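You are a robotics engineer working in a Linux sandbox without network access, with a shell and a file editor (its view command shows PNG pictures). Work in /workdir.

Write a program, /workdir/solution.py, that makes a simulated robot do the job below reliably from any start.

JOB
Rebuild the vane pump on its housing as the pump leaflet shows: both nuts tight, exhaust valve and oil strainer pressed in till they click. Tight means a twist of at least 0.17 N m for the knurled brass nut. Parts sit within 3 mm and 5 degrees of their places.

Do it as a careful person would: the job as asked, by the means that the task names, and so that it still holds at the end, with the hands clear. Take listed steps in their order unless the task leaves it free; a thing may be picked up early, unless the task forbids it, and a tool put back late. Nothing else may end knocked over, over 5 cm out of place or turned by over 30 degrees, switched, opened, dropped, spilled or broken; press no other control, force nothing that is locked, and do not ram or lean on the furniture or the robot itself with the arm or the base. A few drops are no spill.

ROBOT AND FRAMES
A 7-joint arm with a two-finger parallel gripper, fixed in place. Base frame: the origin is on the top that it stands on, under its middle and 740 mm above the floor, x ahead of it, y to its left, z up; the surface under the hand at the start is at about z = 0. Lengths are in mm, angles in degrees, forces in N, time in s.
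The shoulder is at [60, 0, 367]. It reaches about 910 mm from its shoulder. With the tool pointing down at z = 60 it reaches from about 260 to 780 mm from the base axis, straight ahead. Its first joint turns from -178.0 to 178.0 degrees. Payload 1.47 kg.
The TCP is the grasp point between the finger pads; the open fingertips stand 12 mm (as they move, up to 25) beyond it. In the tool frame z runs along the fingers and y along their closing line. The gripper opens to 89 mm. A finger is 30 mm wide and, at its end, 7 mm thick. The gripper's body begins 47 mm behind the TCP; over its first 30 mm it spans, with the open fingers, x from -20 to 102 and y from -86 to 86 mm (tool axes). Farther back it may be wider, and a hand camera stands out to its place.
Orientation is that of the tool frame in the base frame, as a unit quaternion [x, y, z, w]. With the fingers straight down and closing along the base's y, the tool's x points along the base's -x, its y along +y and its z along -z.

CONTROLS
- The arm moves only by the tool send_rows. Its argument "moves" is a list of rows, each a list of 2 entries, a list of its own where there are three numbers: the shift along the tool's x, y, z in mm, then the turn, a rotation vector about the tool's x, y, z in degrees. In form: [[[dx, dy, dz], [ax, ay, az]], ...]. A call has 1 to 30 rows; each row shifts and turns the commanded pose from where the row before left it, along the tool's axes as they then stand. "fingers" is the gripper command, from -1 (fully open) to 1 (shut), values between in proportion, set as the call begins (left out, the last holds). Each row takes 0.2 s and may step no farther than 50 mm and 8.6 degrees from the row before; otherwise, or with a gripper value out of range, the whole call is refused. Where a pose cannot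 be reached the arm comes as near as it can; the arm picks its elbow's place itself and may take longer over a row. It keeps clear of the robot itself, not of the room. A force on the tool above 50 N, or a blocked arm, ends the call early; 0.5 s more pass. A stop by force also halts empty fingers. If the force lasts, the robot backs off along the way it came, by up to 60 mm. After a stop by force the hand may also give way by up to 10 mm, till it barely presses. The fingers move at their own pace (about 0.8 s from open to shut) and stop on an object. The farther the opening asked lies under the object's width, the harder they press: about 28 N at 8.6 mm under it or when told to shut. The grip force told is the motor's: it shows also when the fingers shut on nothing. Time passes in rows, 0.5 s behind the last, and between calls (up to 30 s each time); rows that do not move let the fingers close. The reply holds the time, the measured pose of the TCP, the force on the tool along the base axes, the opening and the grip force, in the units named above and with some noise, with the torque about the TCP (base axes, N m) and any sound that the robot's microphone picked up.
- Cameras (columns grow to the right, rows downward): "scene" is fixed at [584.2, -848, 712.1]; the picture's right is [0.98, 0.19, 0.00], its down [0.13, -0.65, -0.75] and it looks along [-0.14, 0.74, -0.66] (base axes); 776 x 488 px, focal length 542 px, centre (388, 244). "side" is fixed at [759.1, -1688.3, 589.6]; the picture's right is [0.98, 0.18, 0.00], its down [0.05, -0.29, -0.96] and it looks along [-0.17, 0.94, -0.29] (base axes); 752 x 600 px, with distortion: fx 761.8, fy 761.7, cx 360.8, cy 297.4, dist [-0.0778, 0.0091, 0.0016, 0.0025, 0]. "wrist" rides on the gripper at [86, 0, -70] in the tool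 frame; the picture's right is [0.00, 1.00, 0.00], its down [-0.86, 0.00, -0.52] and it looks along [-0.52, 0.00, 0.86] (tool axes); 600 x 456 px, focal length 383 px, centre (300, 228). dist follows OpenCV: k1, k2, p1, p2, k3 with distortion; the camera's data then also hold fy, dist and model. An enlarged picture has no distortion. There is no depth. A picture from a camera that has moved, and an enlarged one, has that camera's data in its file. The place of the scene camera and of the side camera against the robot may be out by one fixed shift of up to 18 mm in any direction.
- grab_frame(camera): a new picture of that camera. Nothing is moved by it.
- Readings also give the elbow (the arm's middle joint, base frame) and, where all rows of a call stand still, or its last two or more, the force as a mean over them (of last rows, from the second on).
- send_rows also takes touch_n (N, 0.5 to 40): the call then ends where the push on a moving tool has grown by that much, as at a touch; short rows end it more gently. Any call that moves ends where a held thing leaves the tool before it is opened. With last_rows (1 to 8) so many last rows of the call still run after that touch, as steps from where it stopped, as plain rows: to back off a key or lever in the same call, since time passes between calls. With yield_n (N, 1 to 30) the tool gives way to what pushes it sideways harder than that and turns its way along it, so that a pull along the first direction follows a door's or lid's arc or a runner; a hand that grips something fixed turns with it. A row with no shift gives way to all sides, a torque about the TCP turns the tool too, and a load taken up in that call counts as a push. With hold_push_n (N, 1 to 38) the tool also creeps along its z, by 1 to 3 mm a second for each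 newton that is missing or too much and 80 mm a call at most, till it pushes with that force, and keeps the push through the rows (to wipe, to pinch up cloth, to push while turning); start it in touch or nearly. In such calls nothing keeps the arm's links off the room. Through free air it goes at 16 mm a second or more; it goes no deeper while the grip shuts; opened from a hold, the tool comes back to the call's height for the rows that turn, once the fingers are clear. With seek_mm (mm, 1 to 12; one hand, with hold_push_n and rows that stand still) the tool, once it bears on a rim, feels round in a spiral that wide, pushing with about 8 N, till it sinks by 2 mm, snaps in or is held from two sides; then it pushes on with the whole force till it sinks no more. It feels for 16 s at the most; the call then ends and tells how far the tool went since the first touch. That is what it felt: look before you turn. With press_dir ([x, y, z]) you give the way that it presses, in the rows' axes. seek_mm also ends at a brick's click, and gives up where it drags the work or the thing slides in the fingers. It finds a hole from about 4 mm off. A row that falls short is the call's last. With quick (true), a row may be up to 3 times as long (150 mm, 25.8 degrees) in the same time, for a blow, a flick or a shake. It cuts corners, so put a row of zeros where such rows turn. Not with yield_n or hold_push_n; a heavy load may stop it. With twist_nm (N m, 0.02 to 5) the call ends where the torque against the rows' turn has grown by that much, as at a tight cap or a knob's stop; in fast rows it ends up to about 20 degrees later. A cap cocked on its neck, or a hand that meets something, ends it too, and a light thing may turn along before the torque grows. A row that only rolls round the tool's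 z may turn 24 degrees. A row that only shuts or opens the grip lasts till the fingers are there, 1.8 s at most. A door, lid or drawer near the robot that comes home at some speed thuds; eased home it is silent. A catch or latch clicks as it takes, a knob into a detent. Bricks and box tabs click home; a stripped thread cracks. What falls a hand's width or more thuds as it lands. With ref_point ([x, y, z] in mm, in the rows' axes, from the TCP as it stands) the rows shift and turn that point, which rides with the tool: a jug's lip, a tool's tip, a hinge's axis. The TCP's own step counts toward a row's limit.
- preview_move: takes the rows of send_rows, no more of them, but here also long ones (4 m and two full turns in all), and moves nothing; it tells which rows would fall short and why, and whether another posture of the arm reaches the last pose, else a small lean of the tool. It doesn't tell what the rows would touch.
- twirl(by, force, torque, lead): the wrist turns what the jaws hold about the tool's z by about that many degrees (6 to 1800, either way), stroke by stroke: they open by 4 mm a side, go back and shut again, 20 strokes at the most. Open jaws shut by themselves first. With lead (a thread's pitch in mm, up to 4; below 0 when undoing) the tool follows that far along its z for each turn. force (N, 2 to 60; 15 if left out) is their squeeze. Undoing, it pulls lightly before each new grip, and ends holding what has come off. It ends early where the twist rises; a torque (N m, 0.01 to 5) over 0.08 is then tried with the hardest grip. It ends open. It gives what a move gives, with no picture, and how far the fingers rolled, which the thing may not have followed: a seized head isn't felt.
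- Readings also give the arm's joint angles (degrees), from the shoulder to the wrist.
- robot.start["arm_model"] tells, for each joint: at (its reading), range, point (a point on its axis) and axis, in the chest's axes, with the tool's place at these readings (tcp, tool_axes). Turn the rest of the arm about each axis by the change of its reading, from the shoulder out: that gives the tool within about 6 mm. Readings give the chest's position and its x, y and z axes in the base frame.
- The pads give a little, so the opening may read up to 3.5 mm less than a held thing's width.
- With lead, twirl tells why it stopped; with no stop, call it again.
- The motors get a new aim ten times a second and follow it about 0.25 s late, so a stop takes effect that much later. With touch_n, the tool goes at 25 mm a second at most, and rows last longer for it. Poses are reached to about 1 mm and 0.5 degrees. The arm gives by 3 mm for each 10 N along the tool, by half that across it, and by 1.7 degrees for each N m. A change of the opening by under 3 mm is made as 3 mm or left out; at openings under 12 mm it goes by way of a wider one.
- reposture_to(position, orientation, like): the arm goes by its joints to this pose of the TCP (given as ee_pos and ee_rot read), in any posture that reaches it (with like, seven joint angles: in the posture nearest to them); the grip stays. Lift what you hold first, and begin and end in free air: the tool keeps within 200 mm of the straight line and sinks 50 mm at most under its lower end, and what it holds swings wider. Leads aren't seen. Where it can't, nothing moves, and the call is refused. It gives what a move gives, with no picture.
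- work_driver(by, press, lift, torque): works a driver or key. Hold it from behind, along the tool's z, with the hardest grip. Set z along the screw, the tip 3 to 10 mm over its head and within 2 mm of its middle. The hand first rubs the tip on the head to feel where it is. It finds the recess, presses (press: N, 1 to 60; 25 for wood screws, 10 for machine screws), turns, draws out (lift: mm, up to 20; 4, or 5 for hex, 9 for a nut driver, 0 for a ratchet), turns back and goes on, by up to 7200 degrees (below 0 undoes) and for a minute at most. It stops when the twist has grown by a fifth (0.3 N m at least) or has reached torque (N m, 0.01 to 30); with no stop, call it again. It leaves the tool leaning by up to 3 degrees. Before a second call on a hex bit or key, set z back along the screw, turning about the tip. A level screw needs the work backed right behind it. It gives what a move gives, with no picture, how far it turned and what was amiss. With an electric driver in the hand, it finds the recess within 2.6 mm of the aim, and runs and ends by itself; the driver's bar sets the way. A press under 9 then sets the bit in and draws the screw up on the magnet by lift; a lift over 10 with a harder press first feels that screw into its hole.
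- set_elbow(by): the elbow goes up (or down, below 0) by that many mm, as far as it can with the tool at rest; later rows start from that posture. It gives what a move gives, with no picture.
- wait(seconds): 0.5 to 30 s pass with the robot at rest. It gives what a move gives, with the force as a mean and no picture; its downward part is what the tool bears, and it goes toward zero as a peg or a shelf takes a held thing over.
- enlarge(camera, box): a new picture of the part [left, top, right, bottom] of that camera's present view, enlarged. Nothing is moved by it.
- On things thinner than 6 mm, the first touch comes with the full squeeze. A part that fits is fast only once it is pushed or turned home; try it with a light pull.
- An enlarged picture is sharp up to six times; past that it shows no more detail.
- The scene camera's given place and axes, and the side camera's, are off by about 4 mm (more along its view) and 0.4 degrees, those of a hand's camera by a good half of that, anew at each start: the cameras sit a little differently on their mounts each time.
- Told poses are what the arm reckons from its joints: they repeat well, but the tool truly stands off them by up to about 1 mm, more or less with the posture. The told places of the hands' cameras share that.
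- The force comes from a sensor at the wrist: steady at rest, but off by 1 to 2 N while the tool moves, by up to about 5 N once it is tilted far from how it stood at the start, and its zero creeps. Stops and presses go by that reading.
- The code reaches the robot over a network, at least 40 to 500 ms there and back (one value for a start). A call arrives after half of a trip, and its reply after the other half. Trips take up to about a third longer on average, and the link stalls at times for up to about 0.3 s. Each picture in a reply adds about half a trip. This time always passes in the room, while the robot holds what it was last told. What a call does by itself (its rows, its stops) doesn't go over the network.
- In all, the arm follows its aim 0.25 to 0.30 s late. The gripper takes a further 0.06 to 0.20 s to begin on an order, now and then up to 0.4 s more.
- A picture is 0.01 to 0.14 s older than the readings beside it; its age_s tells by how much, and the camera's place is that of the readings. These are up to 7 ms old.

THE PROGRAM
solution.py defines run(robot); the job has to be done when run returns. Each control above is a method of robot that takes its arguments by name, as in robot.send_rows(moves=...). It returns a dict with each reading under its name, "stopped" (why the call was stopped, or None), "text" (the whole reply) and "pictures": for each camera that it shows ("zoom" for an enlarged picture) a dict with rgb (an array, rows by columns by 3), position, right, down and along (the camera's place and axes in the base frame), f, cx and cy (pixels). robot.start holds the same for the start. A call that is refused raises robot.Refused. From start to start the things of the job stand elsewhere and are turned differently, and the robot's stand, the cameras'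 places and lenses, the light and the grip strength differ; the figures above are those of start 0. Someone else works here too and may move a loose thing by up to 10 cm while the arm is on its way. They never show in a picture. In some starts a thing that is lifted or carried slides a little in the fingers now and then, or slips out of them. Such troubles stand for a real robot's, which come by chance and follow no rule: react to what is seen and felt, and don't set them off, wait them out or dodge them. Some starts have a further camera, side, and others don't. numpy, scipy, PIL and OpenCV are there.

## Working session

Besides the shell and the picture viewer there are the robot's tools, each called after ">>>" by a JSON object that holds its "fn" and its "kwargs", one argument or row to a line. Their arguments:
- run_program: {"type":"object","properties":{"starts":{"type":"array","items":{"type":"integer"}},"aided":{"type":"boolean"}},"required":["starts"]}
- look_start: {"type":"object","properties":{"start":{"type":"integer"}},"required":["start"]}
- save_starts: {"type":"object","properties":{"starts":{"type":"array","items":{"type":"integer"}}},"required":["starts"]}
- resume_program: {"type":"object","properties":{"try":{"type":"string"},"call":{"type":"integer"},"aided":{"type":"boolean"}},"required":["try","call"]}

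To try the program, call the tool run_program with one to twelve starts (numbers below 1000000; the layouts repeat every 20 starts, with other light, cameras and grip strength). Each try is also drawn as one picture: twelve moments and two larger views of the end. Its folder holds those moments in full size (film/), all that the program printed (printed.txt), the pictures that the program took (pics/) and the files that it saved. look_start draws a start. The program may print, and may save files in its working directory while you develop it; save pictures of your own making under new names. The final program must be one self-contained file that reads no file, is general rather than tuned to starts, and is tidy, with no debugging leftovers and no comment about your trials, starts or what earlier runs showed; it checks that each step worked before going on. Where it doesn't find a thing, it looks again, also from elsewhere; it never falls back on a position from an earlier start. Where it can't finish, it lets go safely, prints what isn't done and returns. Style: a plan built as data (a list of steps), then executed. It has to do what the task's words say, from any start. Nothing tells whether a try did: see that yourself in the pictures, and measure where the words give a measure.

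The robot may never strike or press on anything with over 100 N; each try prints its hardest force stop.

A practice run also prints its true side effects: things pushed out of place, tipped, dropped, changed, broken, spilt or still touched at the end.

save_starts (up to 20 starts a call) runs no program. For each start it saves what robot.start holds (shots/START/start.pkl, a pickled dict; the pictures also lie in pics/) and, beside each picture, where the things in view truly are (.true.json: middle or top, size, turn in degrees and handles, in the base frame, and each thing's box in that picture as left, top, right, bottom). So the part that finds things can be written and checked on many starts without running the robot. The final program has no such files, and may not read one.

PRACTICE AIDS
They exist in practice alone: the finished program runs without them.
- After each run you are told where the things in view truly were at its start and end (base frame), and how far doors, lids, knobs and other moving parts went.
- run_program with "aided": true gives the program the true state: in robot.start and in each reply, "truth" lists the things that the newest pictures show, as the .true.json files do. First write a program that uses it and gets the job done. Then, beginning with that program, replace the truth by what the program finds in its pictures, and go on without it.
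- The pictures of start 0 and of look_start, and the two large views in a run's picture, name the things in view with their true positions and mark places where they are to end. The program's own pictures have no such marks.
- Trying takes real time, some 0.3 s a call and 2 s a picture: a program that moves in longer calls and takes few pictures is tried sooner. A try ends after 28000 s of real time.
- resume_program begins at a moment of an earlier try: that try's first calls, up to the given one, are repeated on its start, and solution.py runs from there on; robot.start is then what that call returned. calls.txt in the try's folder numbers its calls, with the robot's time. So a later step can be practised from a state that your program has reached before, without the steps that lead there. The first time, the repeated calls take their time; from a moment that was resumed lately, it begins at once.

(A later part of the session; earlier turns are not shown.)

```bash
cd /workdir && cat src/d_hand.py src/e_vision.py
```

```text
# ---------------------------------------------------------------- the robot's body

FULL_OPENING = 88.9
FINGER_HALF_WIDTH = 15.0
CAMERA = pose((85.5, 0, -70.6), np.array([[0, -0.8557, -0.5175], [1, 0, 0], [0, -0.5175, 0.8557]]))


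def tip_length(opening):
    """How far the fingertips stand beyond the TCP; the fingers swing on 55 mm links."""
    return float(np.sqrt(55 ** 2 - (opening / 2 - 9) ** 2) - 30)


class Hand:
    """The gripper at one opening, as boxes in the tool frame."""

    def __init__(self, opening):
        tip, pad = tip_length(opening), opening / 2
        finger = [(-15, 15, pad, pad + 7, tip - 20, tip), (-15.5, 15.5, pad, pad + 14, tip - 42, tip - 17),
                  (-20, 20, pad, pad + 27, tip - 75, tip - 36), (-9, 9, pad, 56 + 0.68 * pad, -60 - 0.62 * pad, tip - 52)]
        body = [(-21, 21, -54, 54, -95, -47), (-17, 17, -53, 53, -150, -95), (-30, 30, -40, 40, -150, -58),
                (-38, 38, -25, 25, -150, -95), (-57, -30, -18, 18, -118, -76),
                (68, 104, -18, 18, -92, -52), (30, 80, -8, 8, -122, -75)]
        boxes = np.array(finger + [(a, b, -d, -c, e, f) for a, b, c, d, e, f in finger] + body)
        self.centres, self.halves = (boxes[:, 1::2] + boxes[:, ::2]) / 2, (boxes[:, 1::2] - boxes[:, ::2]) / 2
        self.corners = (self.centres[:, None] + self.halves[:, None] * CORNERS).reshape(-1, 3)
        self.body = self.corners[-len(body) * len(CORNERS):]

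    def distance(self, points):
        """Distance of each point from the hand, below zero inside."""
        centres, halves = np.float32([self.centres.T, self.halves.T])[..., None]
        beyond = abs(np.ascontiguousarray(points.T, np.float32)[:, None] - centres) - halves
        return (np.sqrt((np.maximum(beyond, 0) ** 2).sum(0)) + np.minimum(beyond.max(0), 0)).min(0)

    def hides(self, points, eye):
        """For each point, whether a finger lies between it and the eye, or nearly."""
        centres, halves = self.centres[:8], self.halves[:8] + 0.7
        way = (eye - points)[:, None] + 1e-9
        a, b = (centres - halves - points[:, None]) / way, (centres + halves - points[:, None]) / way
        return (np.minimum(a, b).max(2).clip(0) < np.maximum(a, b).min(2).clip(None, 1)).any(1)


hand_at = lru_cache(64)(Hand)


class Kinematics:
    """The arm's model, as the robot gives it."""

    def __init__(self, start):
        model = start["arm_model"]
        chest = pose(start["chest position"], np.transpose(start["chest axes"]))
        self.zero, self.limits = np.array(model["at"]), np.array(model["range"])
        self.points, self.axes = carry(chest, model["point"]), unit(np.array(model["axis"]) @ chest[:3, :3].T)
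        self.tool = chest @ pose(model["tcp"], np.transpose(model["tool_axes"]))
        self.shoulder = self.points[0]

    def forward(self, joints):
        """The tool's pose, a point on each joint's axis, and the axes."""
        frame, points, axes = np.eye(4), [], []
        for point, axis, angle in zip(self.points, self.axes, joints - self.zero):
            points.append(carry(frame, point))
            axes.append(frame[:3, :3] @ axis)
            rotation = turn(axis * angle)
            frame = frame @ pose(point - rotation @ point, rotation)
        return frame @ self.tool, np.array(points), np.array(axes)

    def solve(self, target, joints, mobility=np.ones(7), rounds=8):
        """Joint angles near the given ones that reach the target, or None."""
        for _ in range(rounds):
            tool, points, axes = self.forward(joints)
            twist = cv2.Rodrigues(target[:3, :3] @ tool[:3, :3].T)[0][:, 0]
            error = np.concatenate([target[:3, 3] - tool[:3, 3], 300 * twist])
            if np.linalg.norm(error) < 2:
                return joints
            jacobian = np.hstack([np.cross(axes, tool[:3, 3] - points), 300 * axes]).T * mobility
            step = np.degrees(mobility * (jacobian.T @ np.linalg.solve(jacobian @ jacobian.T + 100 * np.eye(6), error)))
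            joints = joints + step / max(1.0, abs(step).max() / 20)
        return None

    def azimuth(self, frame):
        return bearing(frame[:3, 3] - self.shoulder)

    def wrist(self, frame):
        """Where the wrist's centre stands from the shoulder when the arm is in its natural posture."""
        back = frame[:3, 3] - 247 * frame[:3, 2] - self.shoulder
        outward = unit(back * (1, 1, 0))
        return back - 76 * unit(outward - frame[:3, 2] * (outward @ frame[:3, 2]))

    def within_reach(self, frame):
        wrist = self.wrist(frame)
        return np.linalg.norm(wrist) < 642 and np.hypot(*wrist[:2]) > 160

    def natural(self, frame):
        """Joint angles for a pose with the elbow up, or None."""
        wrist = self.wrist(frame)
        span = min(np.linalg.norm(wrist), 640)
        lift = np.degrees(np.arccos((298 ** 2 + span ** 2 - 351 ** 2) / (2 * 298 * span)))
        fold = 203 - np.degrees(np.arccos((298 ** 2 + 351 ** 2 - span ** 2) / (2 * 298 * 351)))
        pitch = angle_between(EZ, wrist) - lift - 10
        seed = np.array([bearing(wrist), pitch, 0, fold, 0, 0, 0])
        tool, _, axes = self.forward(seed)
        seed[5] = swing(tool[:3, 2], frame[:3, 2]) @ axes[5]
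        seed[6] = wrap(bearing(wrist) - split(frame)[1])
        joints = self.solve(frame, seed, np.array([1, 1, 0.6, 1, 1, 1, 1]), 25)
        if joints is not None:
            joints[6] = wrap(joints[6])
        return joints

    def allows(self, joints, margin):
        return joints is not None and (np.minimum(joints - self.limits[:, 0], self.limits[:, 1] - joints) > margin).all()

    def link_points(self, joints):
        """Points along the middle of the elbow, the forearm and the wrist."""
        tool, points, axes = self.forward(joints)
        return np.vstack([points[2:4], points[5] - np.outer((0, 50, 100, 150, 210, 270), axes[4]),
                          tool[:3, 3] - np.outer((175, 215, 250), tool[:3, 2])])


def split(frame):
    """A tool pose's lean from straight down (a rotation vector) and the heading of its x axis."""
    lean = swing(-EZ, frame[:3, 2])
    return lean, bearing(turn(-lean) @ frame[:3, 0])


def tool_pose(position, heading, lean=(0, 0, 0)):
    return pose(position, turn(lean) @ turn(EZ * heading) @ np.diag([1.0, -1, -1]))


def stand_clouds(shoulder):
    """Points on the robot's mounting plate, its pedestal, its column and the mast behind it."""
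    return [Prism([rectangle(138, 173, (-2, 47), 6.0)], 70, 100).skin()[::2], Lathe([(112, 0), (112, 70)]).skin()[::7],
            Lathe([(66, 100), (66, 300), (85, 320), (85, 430)], centre=shoulder[:2]).skin()[::23],
            Lathe([(32, 100), (32, 800)], centre=(-95, 159)).skin()[::41]]


class Fence:
    """The rectangle of the bench top. Walls and shelves may stand beyond it, but in front there is an aisle."""
    AISLE = 140.0

    def __init__(self, points, frame):
        self.back = inverse(frame)
        local = carry(self.back, points)[:, :2]
        self.low, self.high = local.min(0), local.max(0)

    def with_aisle(self):
        wider = copy(self)
        wider.low = self.low - (0, self.AISLE)
        return wider

    def room(self, points):
        local = carry(self.back, points)[..., :2]
        return np.minimum(local - self.low, self.high - local).min(-1)

    def including(self, points, margin):
        wider, local = copy(self), carry(self.back, points)[:, :2]
        wider.low, wider.high = np.minimum(self.low, local.min(0) - margin), np.maximum(self.high, local.max(0) + margin)
        return wider


class Obstacles:
    """The things to keep clear of, as points; each group has its own safety margin."""
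    LINK_RADIUS, WALL_MARGIN = 54.0, 30.0
    FAR = 25.0

    def __init__(self, groups, fence):
        self.points, self.fence = np.vstack([points for points, _ in groups]), fence.with_aisle()
        self.margins = np.concatenate([np.full(len(points), float(margin)) for points, margin in groups])
        self.tall = self.points[:, 2] > 60

    def admitting(self, links, corners):
        """The same, with the fence moved out to where the arm and the hand already are."""
        wider = copy(self)
        wider.fence = self.fence.including(links, self.LINK_RADIUS + self.WALL_MARGIN + 5).including(corners, self.FAR)
        return wider

    def near(self, frame, low, high):
        back = inverse(frame)
        local = back[:3, :3] @ self.points.T + back[:3, 3:]
        close = (abs(local - (low + high)[:, None] / 2) < (high - low)[:, None] / 2 + self.FAR + 8).all(0)
        return local.T[close], self.margins[close]

    def hand_room(self, hand, frame):
        points, margins = self.near(frame, hand.corners.min(0), hand.corners.max(0))
        inside = self.fence.room(carry(frame, hand.corners)).min(initial=self.FAR)
        return (hand.distance(points) - margins).min(initial=inside)

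    def part_room(self, shape, frame):
        low, high = shape.skin.min(0), shape.skin.max(0)
        points, margins = self.near(frame, low, high)
        return (np.linalg.norm(points - points.clip(low, high), axis=1) - margins).min(initial=self.FAR)

    def link_room(self, links):
        gaps = cdist(links, self.points[self.tall]) - self.margins[self.tall]
        return min(gaps.min(), links[:, 2].min() - 10, self.fence.room(links).min() - self.WALL_MARGIN) - self.LINK_RADIUS


# ---------------------------------------------------------------- pictures

def log_colour(rgb):
    """Logarithms of red / green, blue / green and green."""
    red, green, blue = np.moveaxis(np.log(rgb.astype(np.float32) + 6), -1, 0)
    return np.dstack([red - green, blue - green, green])


class Camera:
    """What is learnt of a camera: the error of its told pose, and the bench's colour in it."""

    def __init__(self, picture):
        self.error = np.zeros(6)
        colours = log_colour(cv2.blur(picture["rgb"], (5, 5)))[::4, ::4].reshape(-1, 3)
        greenish = (colours[:, :2] < -0.1).all(1) & (colours[:, 0] < np.percentile(colours[:, 0], 8) + 0.08)
        self.bench = np.median(colours[greenish] if greenish.any() else colours, 0)[:2]


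class View:
    """One picture. screens are the (solid, pose) pairs known to stand in its way."""

    def __init__(self, picture, camera):
        axes = np.column_stack([picture[key] for key in ("right", "down", "along")])
        self.told = pose(picture["position"], Rotation.from_matrix(axes).as_matrix())
        self.camera, self.screens = camera, []
        self.focal, self.centre = picture["f"], np.array([picture["cx"], picture["cy"]]) - 0.5
        self.rgb = np.ascontiguousarray(picture["rgb"])
        self.size = np.array(self.rgb.shape[1::-1])
        self.tone = cv2.GaussianBlur(np.sqrt(self.rgb.astype(np.float32) + 8), (0, 0), 0.8)
        self.grain = float(np.median(np.linalg.norm(self.tone[::3, 2:] - self.tone[::3, :-2], axis=2)))
        self.colour = log_colour(cv2.GaussianBlur(self.rgb, (0, 0), 1.0))
        self.colour[..., :2] -= camera.bench
        self.fields = {}

    @property
    def frame(self):
        return self.told @ nudged(np.eye(4), self.camera.error)

    @property
    def tool(self):
        """The tool's pose, for a picture from the hand's camera."""
        return self.told @ inverse(CAMERA)

    @property
    def eye(self):
        return self.frame[:3, 3]

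    def project(self, points):
        local = carry(inverse(self.frame), points)
        return local[..., :2] / local[..., 2:].clip(1e-3) * self.focal + self.centre

    def ground(self, pixels, height=0.0):
        """Where the rays of these pixels meet a level plane."""
        flat = (np.asarray(pixels, float) - self.centre) / self.focal
        rays = at_height(flat, 1.0) @ self.frame[:3, :3].T
        return self.eye + rays * (height - self.eye[2]) / rays[..., 2:].clip(None, -1e-3)

    def scale(self, point):
        """Pixels to the millimetre at a point."""
        return self.focal / max(carry(inverse(self.frame), point)[2], 1.0)

    def holds(self, pixels, border=3):
        return ((pixels >= border) & (pixels <= self.size - 1 - border)).all(-1)

    def shows(self, points, border=3):
        seen = self.holds(self.project(points), border)
        for solid, frame in self.screens:
            back = inverse(frame)
            seen[seen] = ~solid.hides(carry(back, points[seen]), carry(back, self.eye))
        return seen

    def sample(self, image, points):
        cell = np.rint(self.project(points).clip(0, self.size - 1)).astype(int)
        return image[cell[..., 1], cell[..., 0]]

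    def tinted(self, tint):
        tint = np.asarray(tint)
        return ((self.colour[..., :2] > tint[:, 0]) & (self.colour[..., :2] < tint[:, 1])).all(2)

    def field(self, shrink):
        """Edge directions as double-angle vectors of length up to 1, in a picture shrunk that many times."""
        if shrink not in self.fields:
            tone = cv2.resize(self.tone, None, fx=1 / shrink, fy=1 / shrink, interpolation=cv2.INTER_AREA)
            gx, gy = cv2.Sobel(tone, -1, 1, 0) / 4, cv2.Sobel(tone, -1, 0, 1) / 4
            xx, yy, xy = (gx * gx).sum(2), (gy * gy).sum(2), (gx * gy).sum(2)
            field = np.dstack([xx - yy, 2 * xy]) / (xx + yy + max(0.7, 4 * self.grain) ** 2)[..., None]
            self.fields[shrink] = cv2.GaussianBlur(field, (0, 0), 0.7)
        return self.fields[shrink]

    def outline(self, shape, frame, exact=True):
        """The shape's edges that can be seen: their points, pixels and normals in the picture."""
        eye = carry(inverse(frame), self.eye)
        local, tangents = shape.edges(eye)
        points = carry(frame, local)
        if exact:
            seen = self.shows(points)
            seen[seen] = ~shape.hides(local[seen], eye)
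            points, tangents = points[seen], tangents[seen]
        pixels = self.project(points)
        along = unit(self.project(points + 0.1 * tangents @ frame[:3, :3].T) - pixels)
        return points, pixels, along[:, ::-1] * (1, -1)

    def edge_offsets(self, pixels, normals, reach):
        """Distance along each normal to the likeliest edge within reach, and that edge's weight."""
        steps = np.arange(-int(reach) - 2, int(reach) + 3.0)
        across = pixels[:, None] + steps[:, None] * normals[:, None]
        profile = 0
        for side in (-2, -1, 0, 1, 2):
            at = np.float32(across + side * (normals[:, ::-1] * (-1, 1))[:, None])
            profile = profile + cv2.remap(self.tone, at, None, cv2.INTER_LINEAR, borderMode=cv2.BORDER_REPLICATE) / 5
        slope = np.linalg.norm(profile[:, 2:] - profile[:, :-2], axis=2)
        before, here, after, steps = slope[:, :-2], slope[:, 1:-1], slope[:, 2:], steps[2:-2]
        peaks = here * ((here >= before) & (here >= after) & (here > max(0.25, 2.0 * self.grain)))
        best = np.arange(len(pixels)), (np.sqrt(peaks) * np.exp(-(steps / reach) ** 2)).argmax(1)
        fine = 0.5 * (before[best] - after[best]) / (before[best] - 2 * here[best] + after[best] - 1e-6)
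        return steps[best[1]] + fine.clip(-0.5, 0.5), np.minimum(peaks[best] / 1.2, 1.0)


# ---------------------------------------------------------------- fitting shapes to pictures

def edge_equations(view, shape, frame, reach):
    """Linear equations, in pixels, for a change of the shape's pose (6) and of the camera's error (6)."""
    points, pixels, normals = view.outline(shape, frame)
    if len(points) == 0:
        return np.zeros((0, 12)), np.zeros(0), np.zeros(0)
    offsets, weights = view.edge_offsets(pixels, normals, reach)
    local = carry(inverse(view.frame), points)
    pull = np.column_stack([normals, -(normals * local[:, :2]).sum(1) / local[:, 2]]) * view.focal / local[:, 2:]
    push = pull @ view.frame[:3, :3].T
    return np.hstack([push, np.radians(np.cross(points - frame[:3, 3], push)),
                      -pull, -np.radians(np.cross(local, pull))]), offsets, weights


def fit(views, shape, frame, slack, reach=2.0, camera_slack=None):
    """Moves a shape's pose till its edges lie on those of the pictures.

    slack says how far the pose may be out: six sizes (shift, turn) in base axes, or a matrix
    with such a change in each column. With camera_slack, the camera's error is fitted too.
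    """
    slack = np.diag(slack) if np.ndim(slack) == 1 else slack
    basis = np.zeros((12, 12))
    basis[:6, :6] = slack
    if camera_slack is not None:
        basis[6:, 6:] = np.diag(camera_slack)
    total = np.zeros(12)
    span = np.clip(reach * views[0].scale(frame[:3, 3]), 3, 45)
    for pixels in np.append(np.geomspace(span, 2.5, 3 + int(np.log2(span))), 2.5):
        parts = [edge_equations(view, shape, frame, pixels) for view in views]
        rows, offsets, weights = (np.concatenate(column) for column in zip(*parts))
        rows, step = rows @ basis, np.zeros(12)
        for width in np.geomspace(pixels / 2, max(0.6, pixels / 8), 5):
            trust = weights / (1 + ((offsets - rows @ step) / width) ** 2) / (1 + width) ** 2
            step = np.linalg.solve(rows.T * trust @ rows + np.eye(12), rows.T * trust @ offsets - total)
        total += step
        frame = nudged(frame, (basis @ step)[:6])
        views[0].camera.error += (basis @ step)[6:]
    return frame


def agreement(view, shape, frame, fewest=20):
    """The share of a shape's visible edges that the picture has in the same place."""
    points, pixels, normals = view.outline(shape, frame)
    if len(points) == 0:
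        return 0.0
    near = max(1.0, 0.25 * view.scale(frame[:3, 3]))
    offsets, weights = view.edge_offsets(pixels, normals, 2 * near + 1)
    return float(((abs(offsets) < near) * np.minimum(3 * weights, 1)).sum() / max(len(points), fewest))


def best_matches(view, shape, frames, span, count=3):
    """Slides each pose level by up to span; gives the best matches that are turned differently."""
    middle = carry(frames[0], shape.middle)
    scale = view.scale(middle)
    shrink = max(1, int(round(scale * (0.9 if shape.radius > 25 else 0.55))))
    field = view.field(shrink)
    steps = np.arange(-int(span * scale / shrink) - 1, int(span * scale / shrink) + 2)
    shifts = np.stack(np.meshgrid(steps, steps), -1).reshape(-1, 2)
    flat = isinstance(shape.solids[0], Prism)
    found = []
    for frame in frames:
        _, pixels, normals = view.outline(shape, frame, exact=not flat)
        if len(pixels) < 12:
            continue
        thin = len(pixels) // 110 + 1
        pixels, (nx, ny) = pixels[::thin], normals[::thin].T
        cells = np.rint((pixels + 0.5) / shrink - 0.5).astype(int) + shifts[:, None]
        cells = cells.clip(0, np.array(field.shape[1::-1]) - 1)
        scores = (field[cells[..., 1], cells[..., 0]] * np.stack([nx * nx - ny * ny, 2 * nx * ny], 1)).sum(2).mean(1)
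        middle = carry(frame, shape.middle)
        moved = view.ground(view.project(middle) + shrink * shifts[scores.argmax()], middle[2])
        found.append((scores.max(), shifted(frame, moved - middle)))
    best = []
    for _, frame in sorted(found, key=lambda match: -match[0]):
        if len(best) < count and all(np.linalg.norm(change_between(other, frame)[3:]) > 30 for other in best):
            best.append(frame)
    return best


def circle_centres(view, radii, height, count=6):
    """The likeliest centres of level, concentric circles with these radii."""
    cell = 1.0 if max(radii) > 20 else 0.6
    corners = view.ground(np.array([(0, 0), (1, 0), (0, 1), (1, 1)]) * view.size, height)[:, :2]
    middle = view.ground(view.size / 2, height)[:2]
    low, high = np.maximum(corners.min(0), middle - 300), np.minimum(corners.max(0), middle + 300)
    plane = at_height(grid(low, high, cell), height)
    pixels = np.float32(view.project(plane))
    blur = max(0.1, 0.4 * cell * view.scale(np.append(middle, height)))
    tone = cv2.remap(cv2.GaussianBlur(view.tone, (0, 0), blur), pixels, None, cv2.INTER_LINEAR)
    gx, gy = cv2.Sobel(tone, -1, 1, 0) / 4, cv2.Sobel(tone, -1, 0, 1) / 4
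    xx, yy, xy = (gx * gx).sum(2), (gy * gy).sum(2), (gx * gy).sum(2)
    weight = np.float32(cv2.erode(np.uint8(view.holds(pixels)), np.ones((3, 3))) / (xx + yy + 0.6))
    steps = np.arange(-int(max(radii) / cell) - 3, int(max(radii) / cell) + 4)
    offset = steps + 1j * steps[:, None]
    kernel = sum(np.exp(-0.5 * (abs(offset) - r / cell) ** 2) / np.sqrt(r) for r in radii)
    kernel = kernel / kernel.sum() * np.exp(2j * np.angle(offset))
    response = (cv2.filter2D((xx - yy) * weight, -1, kernel.real, borderType=cv2.BORDER_CONSTANT)
                + cv2.filter2D(2 * xy * weight, -1, kernel.imag, borderType=cv2.BORDER_CONSTANT))
    peaks = (response == ndimage.maximum_filter(response, int(max(radii) / cell))) & (response > 0.2)
    return plane[peaks][np.argsort(-response[peaks])[:count]]


def blob_centres(view, tint, radius, count=6):
    """The centres of patches of a colour, of about the size of a part with that radius."""
    scale = view.scale(view.ground(view.size / 2))
    mask = cv2.morphologyEx(np.uint8(view.tinted(tint)), cv2.MORPH_OPEN, np.ones((int(scale) * 2 + 1,) * 2))
    _, _, stats, centres = cv2.connectedComponentsWithStats(mask)
    found = []
    for stat, centre in zip(stats[1:], centres[1:]):
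        point = view.ground(centre, radius / 2)
        area = stat[cv2.CC_STAT_AREA] / (radius * view.scale(point)) ** 2
        if 0.15 < area < 6:
            found.append((abs(np.log(area / 1.7)), point))
    return [point for _, point in sorted(found, key=lambda blob: blob[0])[:count]]


def colour_share(view, shape, tint, frame):
    """How much of a shape's upper side, if it lay in this pose, has a colour in the picture."""
    points = carry(frame, shape.middle + 0.86 * (shape.skin[::3] - shape.middle))
    points = points[view.shows(points) & (points[:, 2] >= np.percentile(points[:, 2], 70) - 3)]
    colours = view.sample(view.colour, points)[:, :2]
    return ((colours > tint[:, 0]) & (colours < tint[:, 1])).all(1).sum() / max(len(points), 1)


def match_region(view, mask, inside, outside, around, span):
    """The level pose near a point that best puts the inside points on a mask and the others off it."""
    mask = cv2.GaussianBlur(np.float32(mask), (0, 0), 1.5)
    points = np.vstack([inside, outside])
    signs = np.concatenate([np.full(len(inside), 1 / len(inside)), np.full(len(outside), -1 / len(outside))])
    best = (-1.0, np.array([*around[:2], 0.0]), 0.0)
    for reach, step, yaws in ((span, 12, np.arange(0, 360, 6)), (15, 3, np.arange(-6, 6.1, 1))):
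        places = best[1] + at_height(grid((-reach, -reach), (reach, reach), step).reshape(-1, 2), 0.0)
        for yaw in best[2] + yaws:
            scores = view.sample(mask, places[:, None] + points @ turn(EZ * yaw).T) @ signs
            if scores.max() > best[0]:
                best = (scores.max(), places[scores.argmax()], yaw)
    return pose(best[1], yaw=best[2]), best[0]


WOOD = [(0.27, 0.62), (-0.5, -0.04)]
PAPER = [(0.1, 0.33), (0.03, 0.36)]
BENCH = [(-0.12, 0.075), (-0.13, 0.09)]


def find_tray(view, around, span):
    inside = np.vstack([rectangle(122, 46, step=30), rectangle(90, 15, step=40)])
    return match_region(view, view.tinted(WOOD), at_height(inside, 12), at_height(rectangle(140, 66, step=30), 6),
                        around, span)


def find_base(view, around, span):
    """The housing's wooden base, but for half a turn."""
    outside = np.vstack([at_height(rectangle(86, 69, step=30), 4), at_height(rectangle(22, 22, step=12), 34)])
    return match_region(view, view.tinted(WOOD), at_height(rectangle(68, 50, step=18), 8), outside, around, span)


def find_leaflet(view, around, span):
    bright = view.colour[..., 2] > np.median(view.colour[view.tinted(BENCH), 2]) + 0.25
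    inside, outside = (carry(LEAFLET_SLOPE, at_height(rectangle(*LEAFLET_HALF + margin, step=35), 0)) for margin in (-6, 15))
    return match_region(view, view.tinted(PAPER) & bright, inside, outside, around, span)
```

```bash
cd /workdir && cat src/g_world.py
```

```text
# ---------------------------------------------------------------- finding the parts

BELIEVABLE = 0.55
FARTHEST = 880.0


class Missing(Exception):
    """A thing is nowhere on the bench."""


class Part:
    """view is the picture in which it was last seen; sure, whether two pictures agree on how it lies."""

    def __init__(self, kind, frame, quality=1.0, view=None, sure=False):
        self.kind, self.frame, self.quality, self.view, self.sure = kind, frame, quality, view, sure

    @property
    def rank(self):
        return self.quality + self.sure

    @property
    def middle(self):
        return carry(self.frame, self.kind.shape.middle)

    @property
    def skin(self):
        return carry(self.frame, self.kind.shape.skin)

    @property
    def floor(self):
        return self.skin[:, 2].min()

    @property
    def rest(self):
        return self.kind.rest_of(self.frame)[0]

    @property
    def tilt(self):
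        """The angle by which it is off its nearest rest, as when it leans on something."""
        return self.kind.rest_of(self.frame)[1]

    def lies_like(self, other, tolerance=3.0):
        if other.kind is not self.kind or np.linalg.norm(other.middle - self.middle) > tolerance:
            return False
        if self.kind.round:
            return angle_between(self.frame[:3, 2], other.frame[:3, 2]) < 15
        return any(np.linalg.norm(change_between(self.frame @ twin, other.frame)[3:]) < 15 for twin in self.kind.twins)


def best_of(parts):
    return max(parts, key=lambda part: part.rank, default=None)


class Bench:
    """What is known to stand on the bench."""
    CELL = 6.0

    def __init__(self, shoulder):
        self.stand = stand_clouds(shoulder)
        self.pump = self.tray = self.leaflet = self.fence = None
        self.loose, self.fitted, self.posts = [], [], []
        self.cells = at_height(grid(shoulder[:2] - 900, shoulder[:2] + 900, self.CELL), 0.0)

    def leaflet_points(self):
        face = np.vstack([grid(6 - LEAFLET_HALF, LEAFLET_HALF - 6, 12.0).reshape(-1, 2), rectangle(*LEAFLET_HALF, step=5.0)])
        foot = rectangle(LEAFLET_HALF[0], LEAFLET_FOOT / 2, (0, LEAFLET_FOOT / 2), 6.0)
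        return carry(self.leaflet, np.vstack([carry(LEAFLET_SLOPE, at_height(face, 0.0)), at_height(foot, 2.0)]))

    def obstacles(self, but=None):
        posts = self.posts + [carry(self.tray, holder.skin) for holder in HOLDERS]
        groups = list(zip(self.stand, (3, 3, 8, 8)))
        groups += [(post, 0) for post in posts if not but or np.linalg.norm((post.mean(0) - but.skin.mean(0))[:2]) > 8]
        groups += [(carry(self.pump, shape.skin), 0) for shape in (HOUSING, CASTING, SHAFT, SCREWS)]
        groups += [(part.skin, 0) for part in self.loose + self.fitted if part is not but]
        return Obstacles(groups + [(carry(self.tray, TRAY.skin), 0), (self.leaflet_points(), 3)], self.fence)

    def stack_top(self):
        layers = [part for part in self.fitted if part.kind in lookalikes(PLATE)]
        return max((carry(part.frame, part.kind.face)[2] for part in layers), default=HOUSING.solids[0].high)

    def screen(self):
        """All that is big enough to hide a loose part."""
        clouds = [column(BASE.loops[0], 0, BASE.high)]
        for margin, top in ((3, CASTING.solids[0].high), (0, self.stack_top())):
            ears = np.vstack([arc(stud, 8.85 + margin)[::3] for stud in STUDS])
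            clouds += [column(loop, 0, top) for loop in (ears, arc(BODY_CENTRE, BODY_RADIUS + margin)[::6])]
        return Screen([*(carry(self.pump, points) for points in clouds), self.stand[0], self.leaflet_points(),
                       carry(self.tray, column(TRAY.solids[0].loops[0], 0, TRAY_TOP))])

    def assembly(self):
        """The pump as far as it is built: base, studs, shaft and the uppermost layer."""
        body, base, *posts = HOUSING.solids
        top = self.stack_top()
        uppermost = [Placed(solid, inverse(self.pump) @ part.frame) for part in self.fitted
                     if part.skin[:, 2].max() > top - 2 and (part.kind.flat or part.kind.round) for solid in part.kind.shape.solids]
        if top > body.high:
            body = Prism([eared_outline()], body.low, top - 1)
            body.sharp_edges = join_edges([])
        return Shape(body, base, *posts, *uppermost)

    def floor_at(self, points):
        """Height of the bench, the tray, the housing's base or the pump under each point."""
        floors = np.zeros(np.shape(points)[:-1])
        slabs = [(BASE, self.pump), (TRAY.solids[0], self.tray), (HOUSING.solids[0], self.pump)]
        slabs += [(part.kind.shape.solids[0], part.frame) for part in self.fitted if part.kind.flat]
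        for slab, frame in slabs:
            local = carry(inverse(frame), points)
            over = slab.inside(at_height(local[..., :2], slab.high - 1))
            floors = np.maximum(floors, over * (slab.high + frame[2, 3]))
        return floors

    def props_up(self, part):
        """Whether a part stands off the floor as if it lay or leant on something."""
        lift = part.floor - self.floor_at(part.skin[::7]).min()
        return lift > -2.5 and (lift > 3 or np.radians(part.tilt) * part.kind.shape.radius > 1.5)

    def cells_in(self, view, border=3):
        seen = view.holds(view.project(self.cells), border)
        seen[seen] = view.shows(self.cells[seen] + EZ * TRAY_TOP)
        return seen

    def bare_cells(self, view):
        """The cells in which a view shows the bare bench."""
        bare = self.cells_in(view)
        bare[bare] = view.sample(cv2.medianBlur(np.uint8(view.tinted(BENCH)), 3), self.cells[bare])
        return bare

    def distances(self, point):
        return np.linalg.norm(self.cells[..., :2] - point[:2], axis=2)

    def forget(self, part):
        self.loose = [other for other in self.loose if other is not part]

    def add(self, part):
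        """Notes a loose part, unless a fitted one or one that was seen better is in its place."""
        def overlaps(other):
            return np.linalg.norm(other.middle - part.middle) < 0.9 * min(other.kind.shape.radius, part.kind.shape.radius)
        rivals = [other for other in self.loose if overlaps(other)]
        if not any(map(overlaps, self.fitted)) and all(other.rank < part.rank for other in rivals):
            self.loose = [other for other in self.loose if other not in rivals] + [part]


def likeness(view, kind, frame):
    """How well a picture bears out a part in this pose, from 0 to 1."""
    points = carry(frame, kind.shape.skin[::5])
    shown = min(1.0, view.holds(view.project(points)).mean() + 0.25 * kind.flat, view.shows(points).mean() + 0.25)
    return agreement(view, kind.shape, frame) * min(1.0, 0.4 + 1.5 * colour_share(view, kind.shape, kind.tint, frame)) * shown ** 2


def settle(view, kind, frame):
    """Fits a part that lies still near a pose."""
    doubt = 0.15 * (kind.rest_of(frame)[0] == kind.rare)
    if kind.flat:
        free = fit([view], kind.shape, frame, (5, 5, 8, 0, 0, 4))
        top, rise = carry(free, kind.face), free[2, 3] - frame[2, 3]
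        frame, doubt = shifted(free, view.ground(view.project(top), top[2] - rise) - top), (rise / 14) ** 2
    frame = fit([view], kind.shape, frame, (3, 3, 0.05, 0, 0, 6))
    return Part(kind, frame, max(0.0, likeness(view, kind, frame) - doubt), view)


def cross_check(part, view):
    """The part as its own view and another one show it together."""
    kind = part.kind
    frames = [part.frame] + best_matches(view, kind.shape, [part.frame], 3)
    other = best_of(settle(view, kind, frame) for frame in frames)
    quality = np.sqrt(part.quality * other.quality) - (np.linalg.norm(other.middle - part.middle) / 9) ** 2
    between = nudged(part.frame, change_between(part.frame, other.frame) / 2)
    return Part(kind, fit([view, part.view], kind.shape, between, (1, 1, 0.05, 0, 0, 3)), quality, view, True)


def leant(view, part):
    """Fits a part that may lean on something, with its lowest point on the same floor."""
    kind, parts = part.kind, []
    for way in [np.zeros(3), *level_ways(range(0, 360, 90))]:
        frame = kind.grounded(turn(14 * way) @ part.frame[:3, :3], part.middle, part.floor)
        for reach in (0.12 * kind.shape.radius + 1, 1.5):
            middle = carry(frame, kind.shape.middle) if reach == 1.5 else part.middle
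            height = carry(kind.grounded(frame[:3, :3], middle, part.floor), kind.shape.middle)[2]
            frame = kind.grounded(frame[:3, :3], view.ground(view.project(middle), height), part.floor)
            frame = fit([view], kind.shape, frame, (4, 4, 1, 8, 8, 6), reach)
        parts.append(Part(kind, frame, likeness(view, kind, frame) - 0.1, view))
    return best_of(parts)


def triangulated(part, other):
    """A part that leans or lies on something, from its readings in two views."""
    kind, views, parts = part.kind, [other.view, part.view], []
    rays = np.column_stack([seen.middle - seen.view.eye for seen in (part, other)])
    lengths = np.linalg.lstsq(rays * (1, -1), other.view.eye - part.view.eye, rcond=None)[0]
    middle = (part.view.eye + other.view.eye + rays @ lengths) / 2
    for seen in (part, other):
        frame = shifted(seen.frame, middle - seen.middle)
        for reach in (4, 2, 1):
            frame = fit(views, kind.shape, frame, (2, 2, 2, 8, 8, 8), reach)
        quality = np.sqrt(np.prod([likeness(view, kind, frame) for view in views])) - 0.1
        parts.append(Part(kind, frame, quality, other.view, True))
    return best_of(parts)


def spot(view, kind, bench, anyhow=False):
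    """Parts of a kind that a view may show; with anyhow, also those that have fallen and lie oddly."""
    marks = []
    if kind.circles:
        centres = circle_centres(view, kind.circles, kind.face[2] + kind.perch * (1 - anyhow / 2))
        marks += [(centre, kind.face, [0]) for centre in centres]
    if anyhow or not kind.circles:
        rests = range(bool(kind.circles), len(kind.rests))
        marks += [(centre, kind.shape.middle, rests) for centre in blob_centres(view, kind.tint, kind.shape.radius)]
    for centre, mark, rests in marks:
        floors = set(bench.floor_at(centre + at_height(rectangle(8, 8, step=20), 0.0)).round())
        if kind.perch:
            perched = kind.flat or TRAY_TOP in floors
            floors = ({kind.perch} if perched else set()) | (floors if anyhow else set())
        parts = []
        for floor, rest in product(floors, rests):
            frames = [kind.resting(rest, centre, floor, yaw) for yaw in kind.yaws(rest)]
            frames = [shifted(frame, view.ground(view.project(centre), carry(frame, mark)[2]) - carry(frame, mark))
                      for frame in frames]
            if mark is not kind.face or colour_share(view, kind.shape, kind.tint, frames[0]) > 0.2:
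                frames = best_matches(view, kind.shape, frames, 2 if mark is kind.face else 8, 1 if kind.flat else 3)
                parts += [settle(view, kind, frame) for frame in frames]
        yield from parts
        parts.sort(key=lambda part: -part.quality)
        if anyhow and parts and 0.12 < parts[0].quality < 0.7:
            yield from (part for part in (leant(view, level) for level in parts[:2]) if part.tilt > 3)


def sift(view, parts):
    """The believable ones of these parts; of those that overlap in the view, the best."""
    kept = []
    for part in sorted(parts, key=lambda part: -part.rank - 0.2 * part.kind.flat):
        taken = [view.project(np.vstack([other.skin, other.middle])) for other in kept]
        gaps = [np.linalg.norm(pixels - view.project(part.middle), axis=1).min() for pixels in taken]
        if part.quality > BELIEVABLE and min(gaps, default=np.inf) > 5 * view.scale(part.middle):
            kept.append(part)
    return kept


class Eyes:
    """Takes pictures, and moves the hand's camera to where it can."""

    def __init__(self, robot, arm, bench):
        self.robot, self.arm, self.bench = robot, arm, bench
        self.wrist, self.scene = (Camera(robot.start["pictures"][name]) for name in ("wrist", "scene"))

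    def overview(self):
        return View(self.robot.grab_frame(camera="scene")["pictures"]["scene"], self.scene)

    def snap(self, point, radius):
        """An enlarged picture from the hand's camera of all within radius of a point."""
        lens = self.robot.start["pictures"]["wrist"]
        size = np.array(lens["rgb"].shape[1::-1])
        local = carry(inverse(self.arm.tool @ CAMERA), point)
        centre = local[:2] / local[2] * lens["f"] + (lens["cx"], lens["cy"])
        half = size / 2 * np.clip(radius / local[2] * lens["f"] / (size[1] / 2), 1 / 6, 1)
        centre = centre.clip(half, size - half)
        box = np.rint([*(centre - half), *(centre + half)]).astype(int).tolist()
        picture = self.robot.enlarge(camera="wrist", box=box)["pictures"]["zoom"]
        view = View(picture, self.wrist)
        view.screens.append((hand_at(self.arm.opening), view.tool))
        self.arm.agree_with(view.tool)
        return view

    def viewpoints(self, point, distance, sides, slant):
        """Tool poses that show a point from a distance, best first; sides are the bearings to look along."""
        kinematics, screen, options = self.arm.kinematics, self.bench.screen(), []
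        around = point + CORNERS * (7, 7, 1.5) + EZ * TRAY_TOP * (point[2] < 1)
        for way, angle in product(range(0, 360, 20), range(8, 60, 10)):
            frame = tool_pose((0, 0, 0), way + 180, np.cross(-EZ, at_height(polar(angle - 19, way), 0.0)))
            eye = point - distance * np.array([*polar(np.sin(np.radians(angle)), way), -np.cos(np.radians(angle))])
            frame = shifted(frame, eye - (frame @ CAMERA)[:3, 3])
            roll = wrap(kinematics.azimuth(frame) - way - 180)
            astray = max(0.0, np.linalg.norm((frame - self.bench.pump)[:2, 3]) - 300)
            if abs(roll) < 160 and astray < 300 and kinematics.within_reach(frame):
                cost = 4 * abs(angle - slant) + astray + 0.3 * abs(roll - self.arm.joints[6])
                cost += 3 * min((abs(wrap(way - side)) for side in sides), default=0) + 500 * screen.hides(around, eye).mean()
                options.append((cost, frame))
        return [frame for _, frame in sorted(options, key=lambda option: option[0])]

    def look(self, point, radius, distance, sides=(), slant=28.0):
        obstacles, hand = self.bench.obstacles(), hand_at(self.arm.opening)
        roomy = (frame for frame in self.viewpoints(point, distance, sides, slant) if obstacles.hand_room(hand, frame) > 20)
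        for frame in islice(roomy, 16):
            try:
                self.arm.travel(frame, obstacles)
            except NoWay:
                continue
            return self.snap(point, radius)
        raise NoWay("there is no place to look from")

    def screened(self, view):
        view.screens.append((self.bench.screen(), np.eye(4)))
        return view


class Finder:
    """Looks for the things of the job and keeps the bench's lists up to date; fallen are the kinds that may lie anyhow."""

    def __init__(self, eyes, kinds):
        self.eyes, self.arm, self.bench, self.kinds = eyes, eyes.arm, eyes.bench, kinds
        self.promise, self.fallen = None, set()

    def find_fixtures(self):
        """Finds housing, tray, leaflet and bench."""
        bench, view = self.bench, self.eyes.overview()
        base, score = find_base(view, view.ground(view.size / 2), 500)
        bench.pump = base
        bench.tray, tray_score = find_tray(view, base[:3, 3], 400)
        bench.leaflet, leaflet_score = find_leaflet(view, base[:3, 3], 420)
        note('fixtures', score, tray_score, leaflet_score)
        if min(score, tray_score, leaflet_score) < 0.35:
            raise Trouble("housing, tray and leaflet are not all to be seen")
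        self.outline_bench(view)
        self.measure_housing()
        error = (carry(bench.pump, (*BASE.loops[0].mean(0), 0)) - base[:3, 3]) * (1, 1, 0)
        bench.tray, bench.leaflet = shifted(bench.tray, error), shifted(bench.leaflet, error)
        self.eyes.scene.error[:3] += error @ view.told[:3, :3]
        self.outline_bench(view)
        corners = carry(bench.leaflet, [EX * side * (LEAFLET_HALF[0] - 50) for side in (-1, 1)])
        bench.tray = self.measure_fixture(TRAY, bench.tray, [bench.tray[:3, 3]])
        bench.leaflet = self.measure_fixture(LEAFLET, bench.leaflet, sorted(corners, key=np.linalg.norm))

    def measure_fixture(self, shape, frame, points):
        """Improves the pose of tray or leaflet by a look at one of these points; printed lines are left out."""
        for point in points:
            with suppress(NoWay):
                view = self.eyes.look(point, 160, 430)
                view.tone = cv2.morphologyEx(view.tone, cv2.MORPH_CLOSE, np.ones((7, 7)))
                better = fit([view], shape, frame, (6, 6, 0, 0, 0, 2), 12)
                note('fixture', change_between(frame, better), agreement(view, shape, better))
                if agreement(view, shape, better) > 0.5:
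                    return better
        return frame

    def outline_bench(self, view):
        """Finds the edges of the bench top, and how promising each place on it is in a search for parts."""
        bench = self.bench
        bare = ndimage.binary_opening(bench.bare_cells(view), iterations=2)
        patches, _ = ndimage.label(bare)
        square = max((bench.pump @ pose(yaw=yaw) for yaw in range(0, 360, 90)), key=lambda frame: frame[:3, 1] @ bench.leaflet[:3, 1])
        bench.fence = Fence(bench.cells[patches == np.bincount(patches[bare]).argmax()], square)
        x, y, _ = np.moveaxis(carry(inverse(bench.leaflet), bench.cells), -1, 0)
        reach = bench.distances(self.arm.kinematics.shoulder)
        free = (reach > 115) & (reach < FARTHEST) & ~((abs(x) < LEAFLET_HALF[0]) & (y > 0))
        free &= (bench.fence.room(bench.cells) > 0) & (bench.distances(bench.pump[:3, 3]) > 45)
        self.promise = free * np.where(ndimage.binary_erosion(bare, iterations=3), 0.15, 1.0)

    def measure_housing(self):
        """Fits the housing from four sides, which also tells how the hand's camera sits on its mount."""
        bench, eyes = self.bench, self.eyes
        views = [eyes.look(carry(bench.pump, EZ * 40), 120, 380)]
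        frames = [bench.pump @ pose(yaw=yaw + half) for yaw in range(-9, 10, 3) for half in (0, 180)]
        frames = [fit(views, HOUSING, frame, (5, 5, 5, 0, 0, 3), 4) for frame in best_matches(views[0], HOUSING, frames, 40)]
        bench.pump = max(frames, key=lambda frame: agreement(views[0], HOUSING, frame))
        if agreement(views[0], HOUSING, bench.pump) < 0.5:
            raise Trouble("the housing is not where it seemed to be")
        sides = self.arm.kinematics.azimuth(bench.pump) + 180 + np.copysign(1, self.arm.joints[6]) * np.array([-140, -50, 50, 140])
        for side, distance, slant in zip(sides, (210, 260, 210, 260), (18, 38, 38, 18)):
            views.insert(0, eyes.look(carry(bench.pump, EZ * 55), 70, distance, [side], slant))
        for reach in (12, 3):
            on_bench = shifted(bench.pump, -EZ * bench.pump[2, 3])
            bench.pump = fit(views, HOUSING, on_bench, (5, 5, 0, 0, 0, 2), reach, (3, 3, 4, 0.4, 0.4, 0.4))
        note('housing', eyes.wrist.error, bench.pump[:3, 3], turn_vector(bench.pump), np.array([agreement(w, HOUSING, bench.pump) for w in views]))
        if np.median([agreement(view, HOUSING, bench.pump) for view in views]) < 0.5:
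            raise Trouble("the views of the housing do not agree")
        note('shaft', max(range(-90, 90, 5), key=lambda y: sum(agreement(view, SHAFT, bench.pump @ pose(yaw=y)) for view in views[:4])))

    def spot_all(self, view, kinds, anyhow=True):
        return [part for kind in kinds for part in spot(view, kind, self.bench, anyhow)]

    def note_parts(self, view, parts):
        bench = self.bench
        for part in sift(view, parts):
            in_pump = part.kind.flat and np.linalg.norm((part.frame - bench.pump)[:2, 3]) < 45
            in_reach = np.linalg.norm((part.middle - self.arm.kinematics.shoulder)[:2]) < FARTHEST
            if in_reach and not in_pump and bench.fence.room(part.middle) > 0:
                bench.add(part)
                note('  saw', part.kind.name, part.middle, part.rest, part.tilt, part.rank)

    def sweep(self, centre, distance=450.0, slant=28.0):
        """Views that between them cover the bench, beginning round a point."""
        bench = self.bench
        wanted = self.promise * np.exp(-bench.distances(centre) / 130)
        for _ in range(45):
            if not wanted.any():
                return
            point = bench.cells.reshape(-1, 3)[ndimage.gaussian_filter(wanted, 0.15 * distance / bench.CELL).argmax()]
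            nearest = bench.cells[wanted > 0][bench.distances(point)[wanted > 0].argmin()]
            wanted[bench.distances(nearest) < 35] = 0
            try:
                view = self.eyes.screened(self.eyes.look(point, 0.38 * distance, distance, slant=slant))
            except NoWay:
                wanted[bench.distances(point) < 80] = 0
                continue
            wanted[bench.cells_in(view, 42)] = 0
            yield view

    def survey(self):
        """Looks over the bench till every part of the job has been seen."""
        for view in islice(self.sweep(self.bench.pump[:3, 3]), 16):
            self.note_parts(view, self.spot_all(view, dict.fromkeys(self.kinds), anyhow=False))
            if not Counter(self.kinds) - Counter(part.kind for part in self.bench.loose if part.quality > 0.7):
                return

    def align_tray(self):
        """Turns the tray's frame so that its holders are under the parts that stand on it."""
        bench = self.bench

        def held(tray):
            holders = carry(tray, [holder.middle for holder in HOLDERS])
            return sum(np.linalg.norm((holders - part.middle)[:, :2], axis=1).min() < 8 for part in bench.loose)

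        bench.tray = max(bench.tray, bench.tray @ pose(yaw=180), key=held)

    def take_stock(self):
        """Finds the fixtures and the parts; if that fails, tries again with the arm swung to either side."""
        arm, start = self.arm, self.arm.aim
        for aside in (0, 20, -20):
            if aside:
                arm.move(shifted(arm.aim, EZ * (start - arm.aim)[2, 3]))
                arm.move(pose(yaw=aside) @ start, 120)
            with suppress(Trouble):
                self.find_fixtures()
                self.survey()
                return self.align_tray()
        raise Missing("housing, tray and leaflet are not all to be seen")

    def close_look(self, kind, point, sides=()):
        radius = kind.shape.radius + 35
        return self.eyes.screened(self.eyes.look(point, radius, 200 + 1.5 * radius, sides))

    def look_again(self, kind, point):
        view = self.close_look(kind, point)
        self.note_parts(view, self.spot_all(view, lookalikes(kind)))

    def verify(self, part, lead):
        """Looks at a part from another side. The best reading of both views is sure if it has that lead on all others."""
        self.bench.forget(part)
        with suppress(NoWay):
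            sides = bearing(part.middle - part.view.eye) + np.array([-120, -70, 70, 120])
            view = self.close_look(part.kind, part.middle, sides)
            parts = self.spot_all(view, lookalikes(part.kind))
            rivals = [other for other in parts if other.quality > 0.4 and np.linalg.norm(other.middle - part.middle) < 25]
            readings = [cross_check(part, view)] + [cross_check(other, part.view) for other in rivals]
            if best_of(readings).quality < 0.7 or best_of(readings).tilt > 3:
                free = [triangulated(part, other) for other in sorted(rivals, key=lambda other: -other.quality)[:4]
                        if other.kind is part.kind]
                readings = [other for other in readings if other.tilt < 3 or not free]
                readings += [other for other in free if self.bench.props_up(other) or not readings]
            best = best_of(readings)
            best.sure = all(other.lies_like(best) or other.quality <= best.quality - lead for other in readings)
            note('  verify', best.kind.name, best.middle, best.rest, best.tilt, best.quality, best.sure)
            self.note_parts(view, parts + [best])

    def known(self, kind, least=0.0):
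        return best_of(part for part in self.bench.loose if part.kind is kind and part.rank > least)

    def search(self, kind, near):
        """Searches outward from a point, from two heights, till a part of this kind is seen for sure."""
        for distance, slant in ((400, 28), (330, 8)):
            for view in self.sweep(near, distance, slant):
                self.note_parts(view, self.spot_all(view, lookalikes(kind)))
                if part := self.verified(kind):
                    return part
        raise Missing(f"no {kind.name} is to be seen")

    def verified(self, kind):
        """The best known part of a kind, looked at again unless it is plain how it lies."""
        for lead in (0.1, 0.1, 0.07, 0.04, 0.02, 0, 0):
            part = self.known(kind)
            if part is None or part.sure:
                return part
            in_the_open = np.linalg.norm((part.frame - self.bench.pump)[:2, 3]) > 110
            if kind.circles and part.quality > 0.8 and in_the_open and not part.rest and part.tilt < 1 and kind not in self.fallen:
                return part
            self.verify(part, lead)
        return None

    def find(self, kind, near):
        """A loose part of this kind, seen well enough to plan a grasp."""
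        return self.verified(kind) or self.search(kind, near)
```

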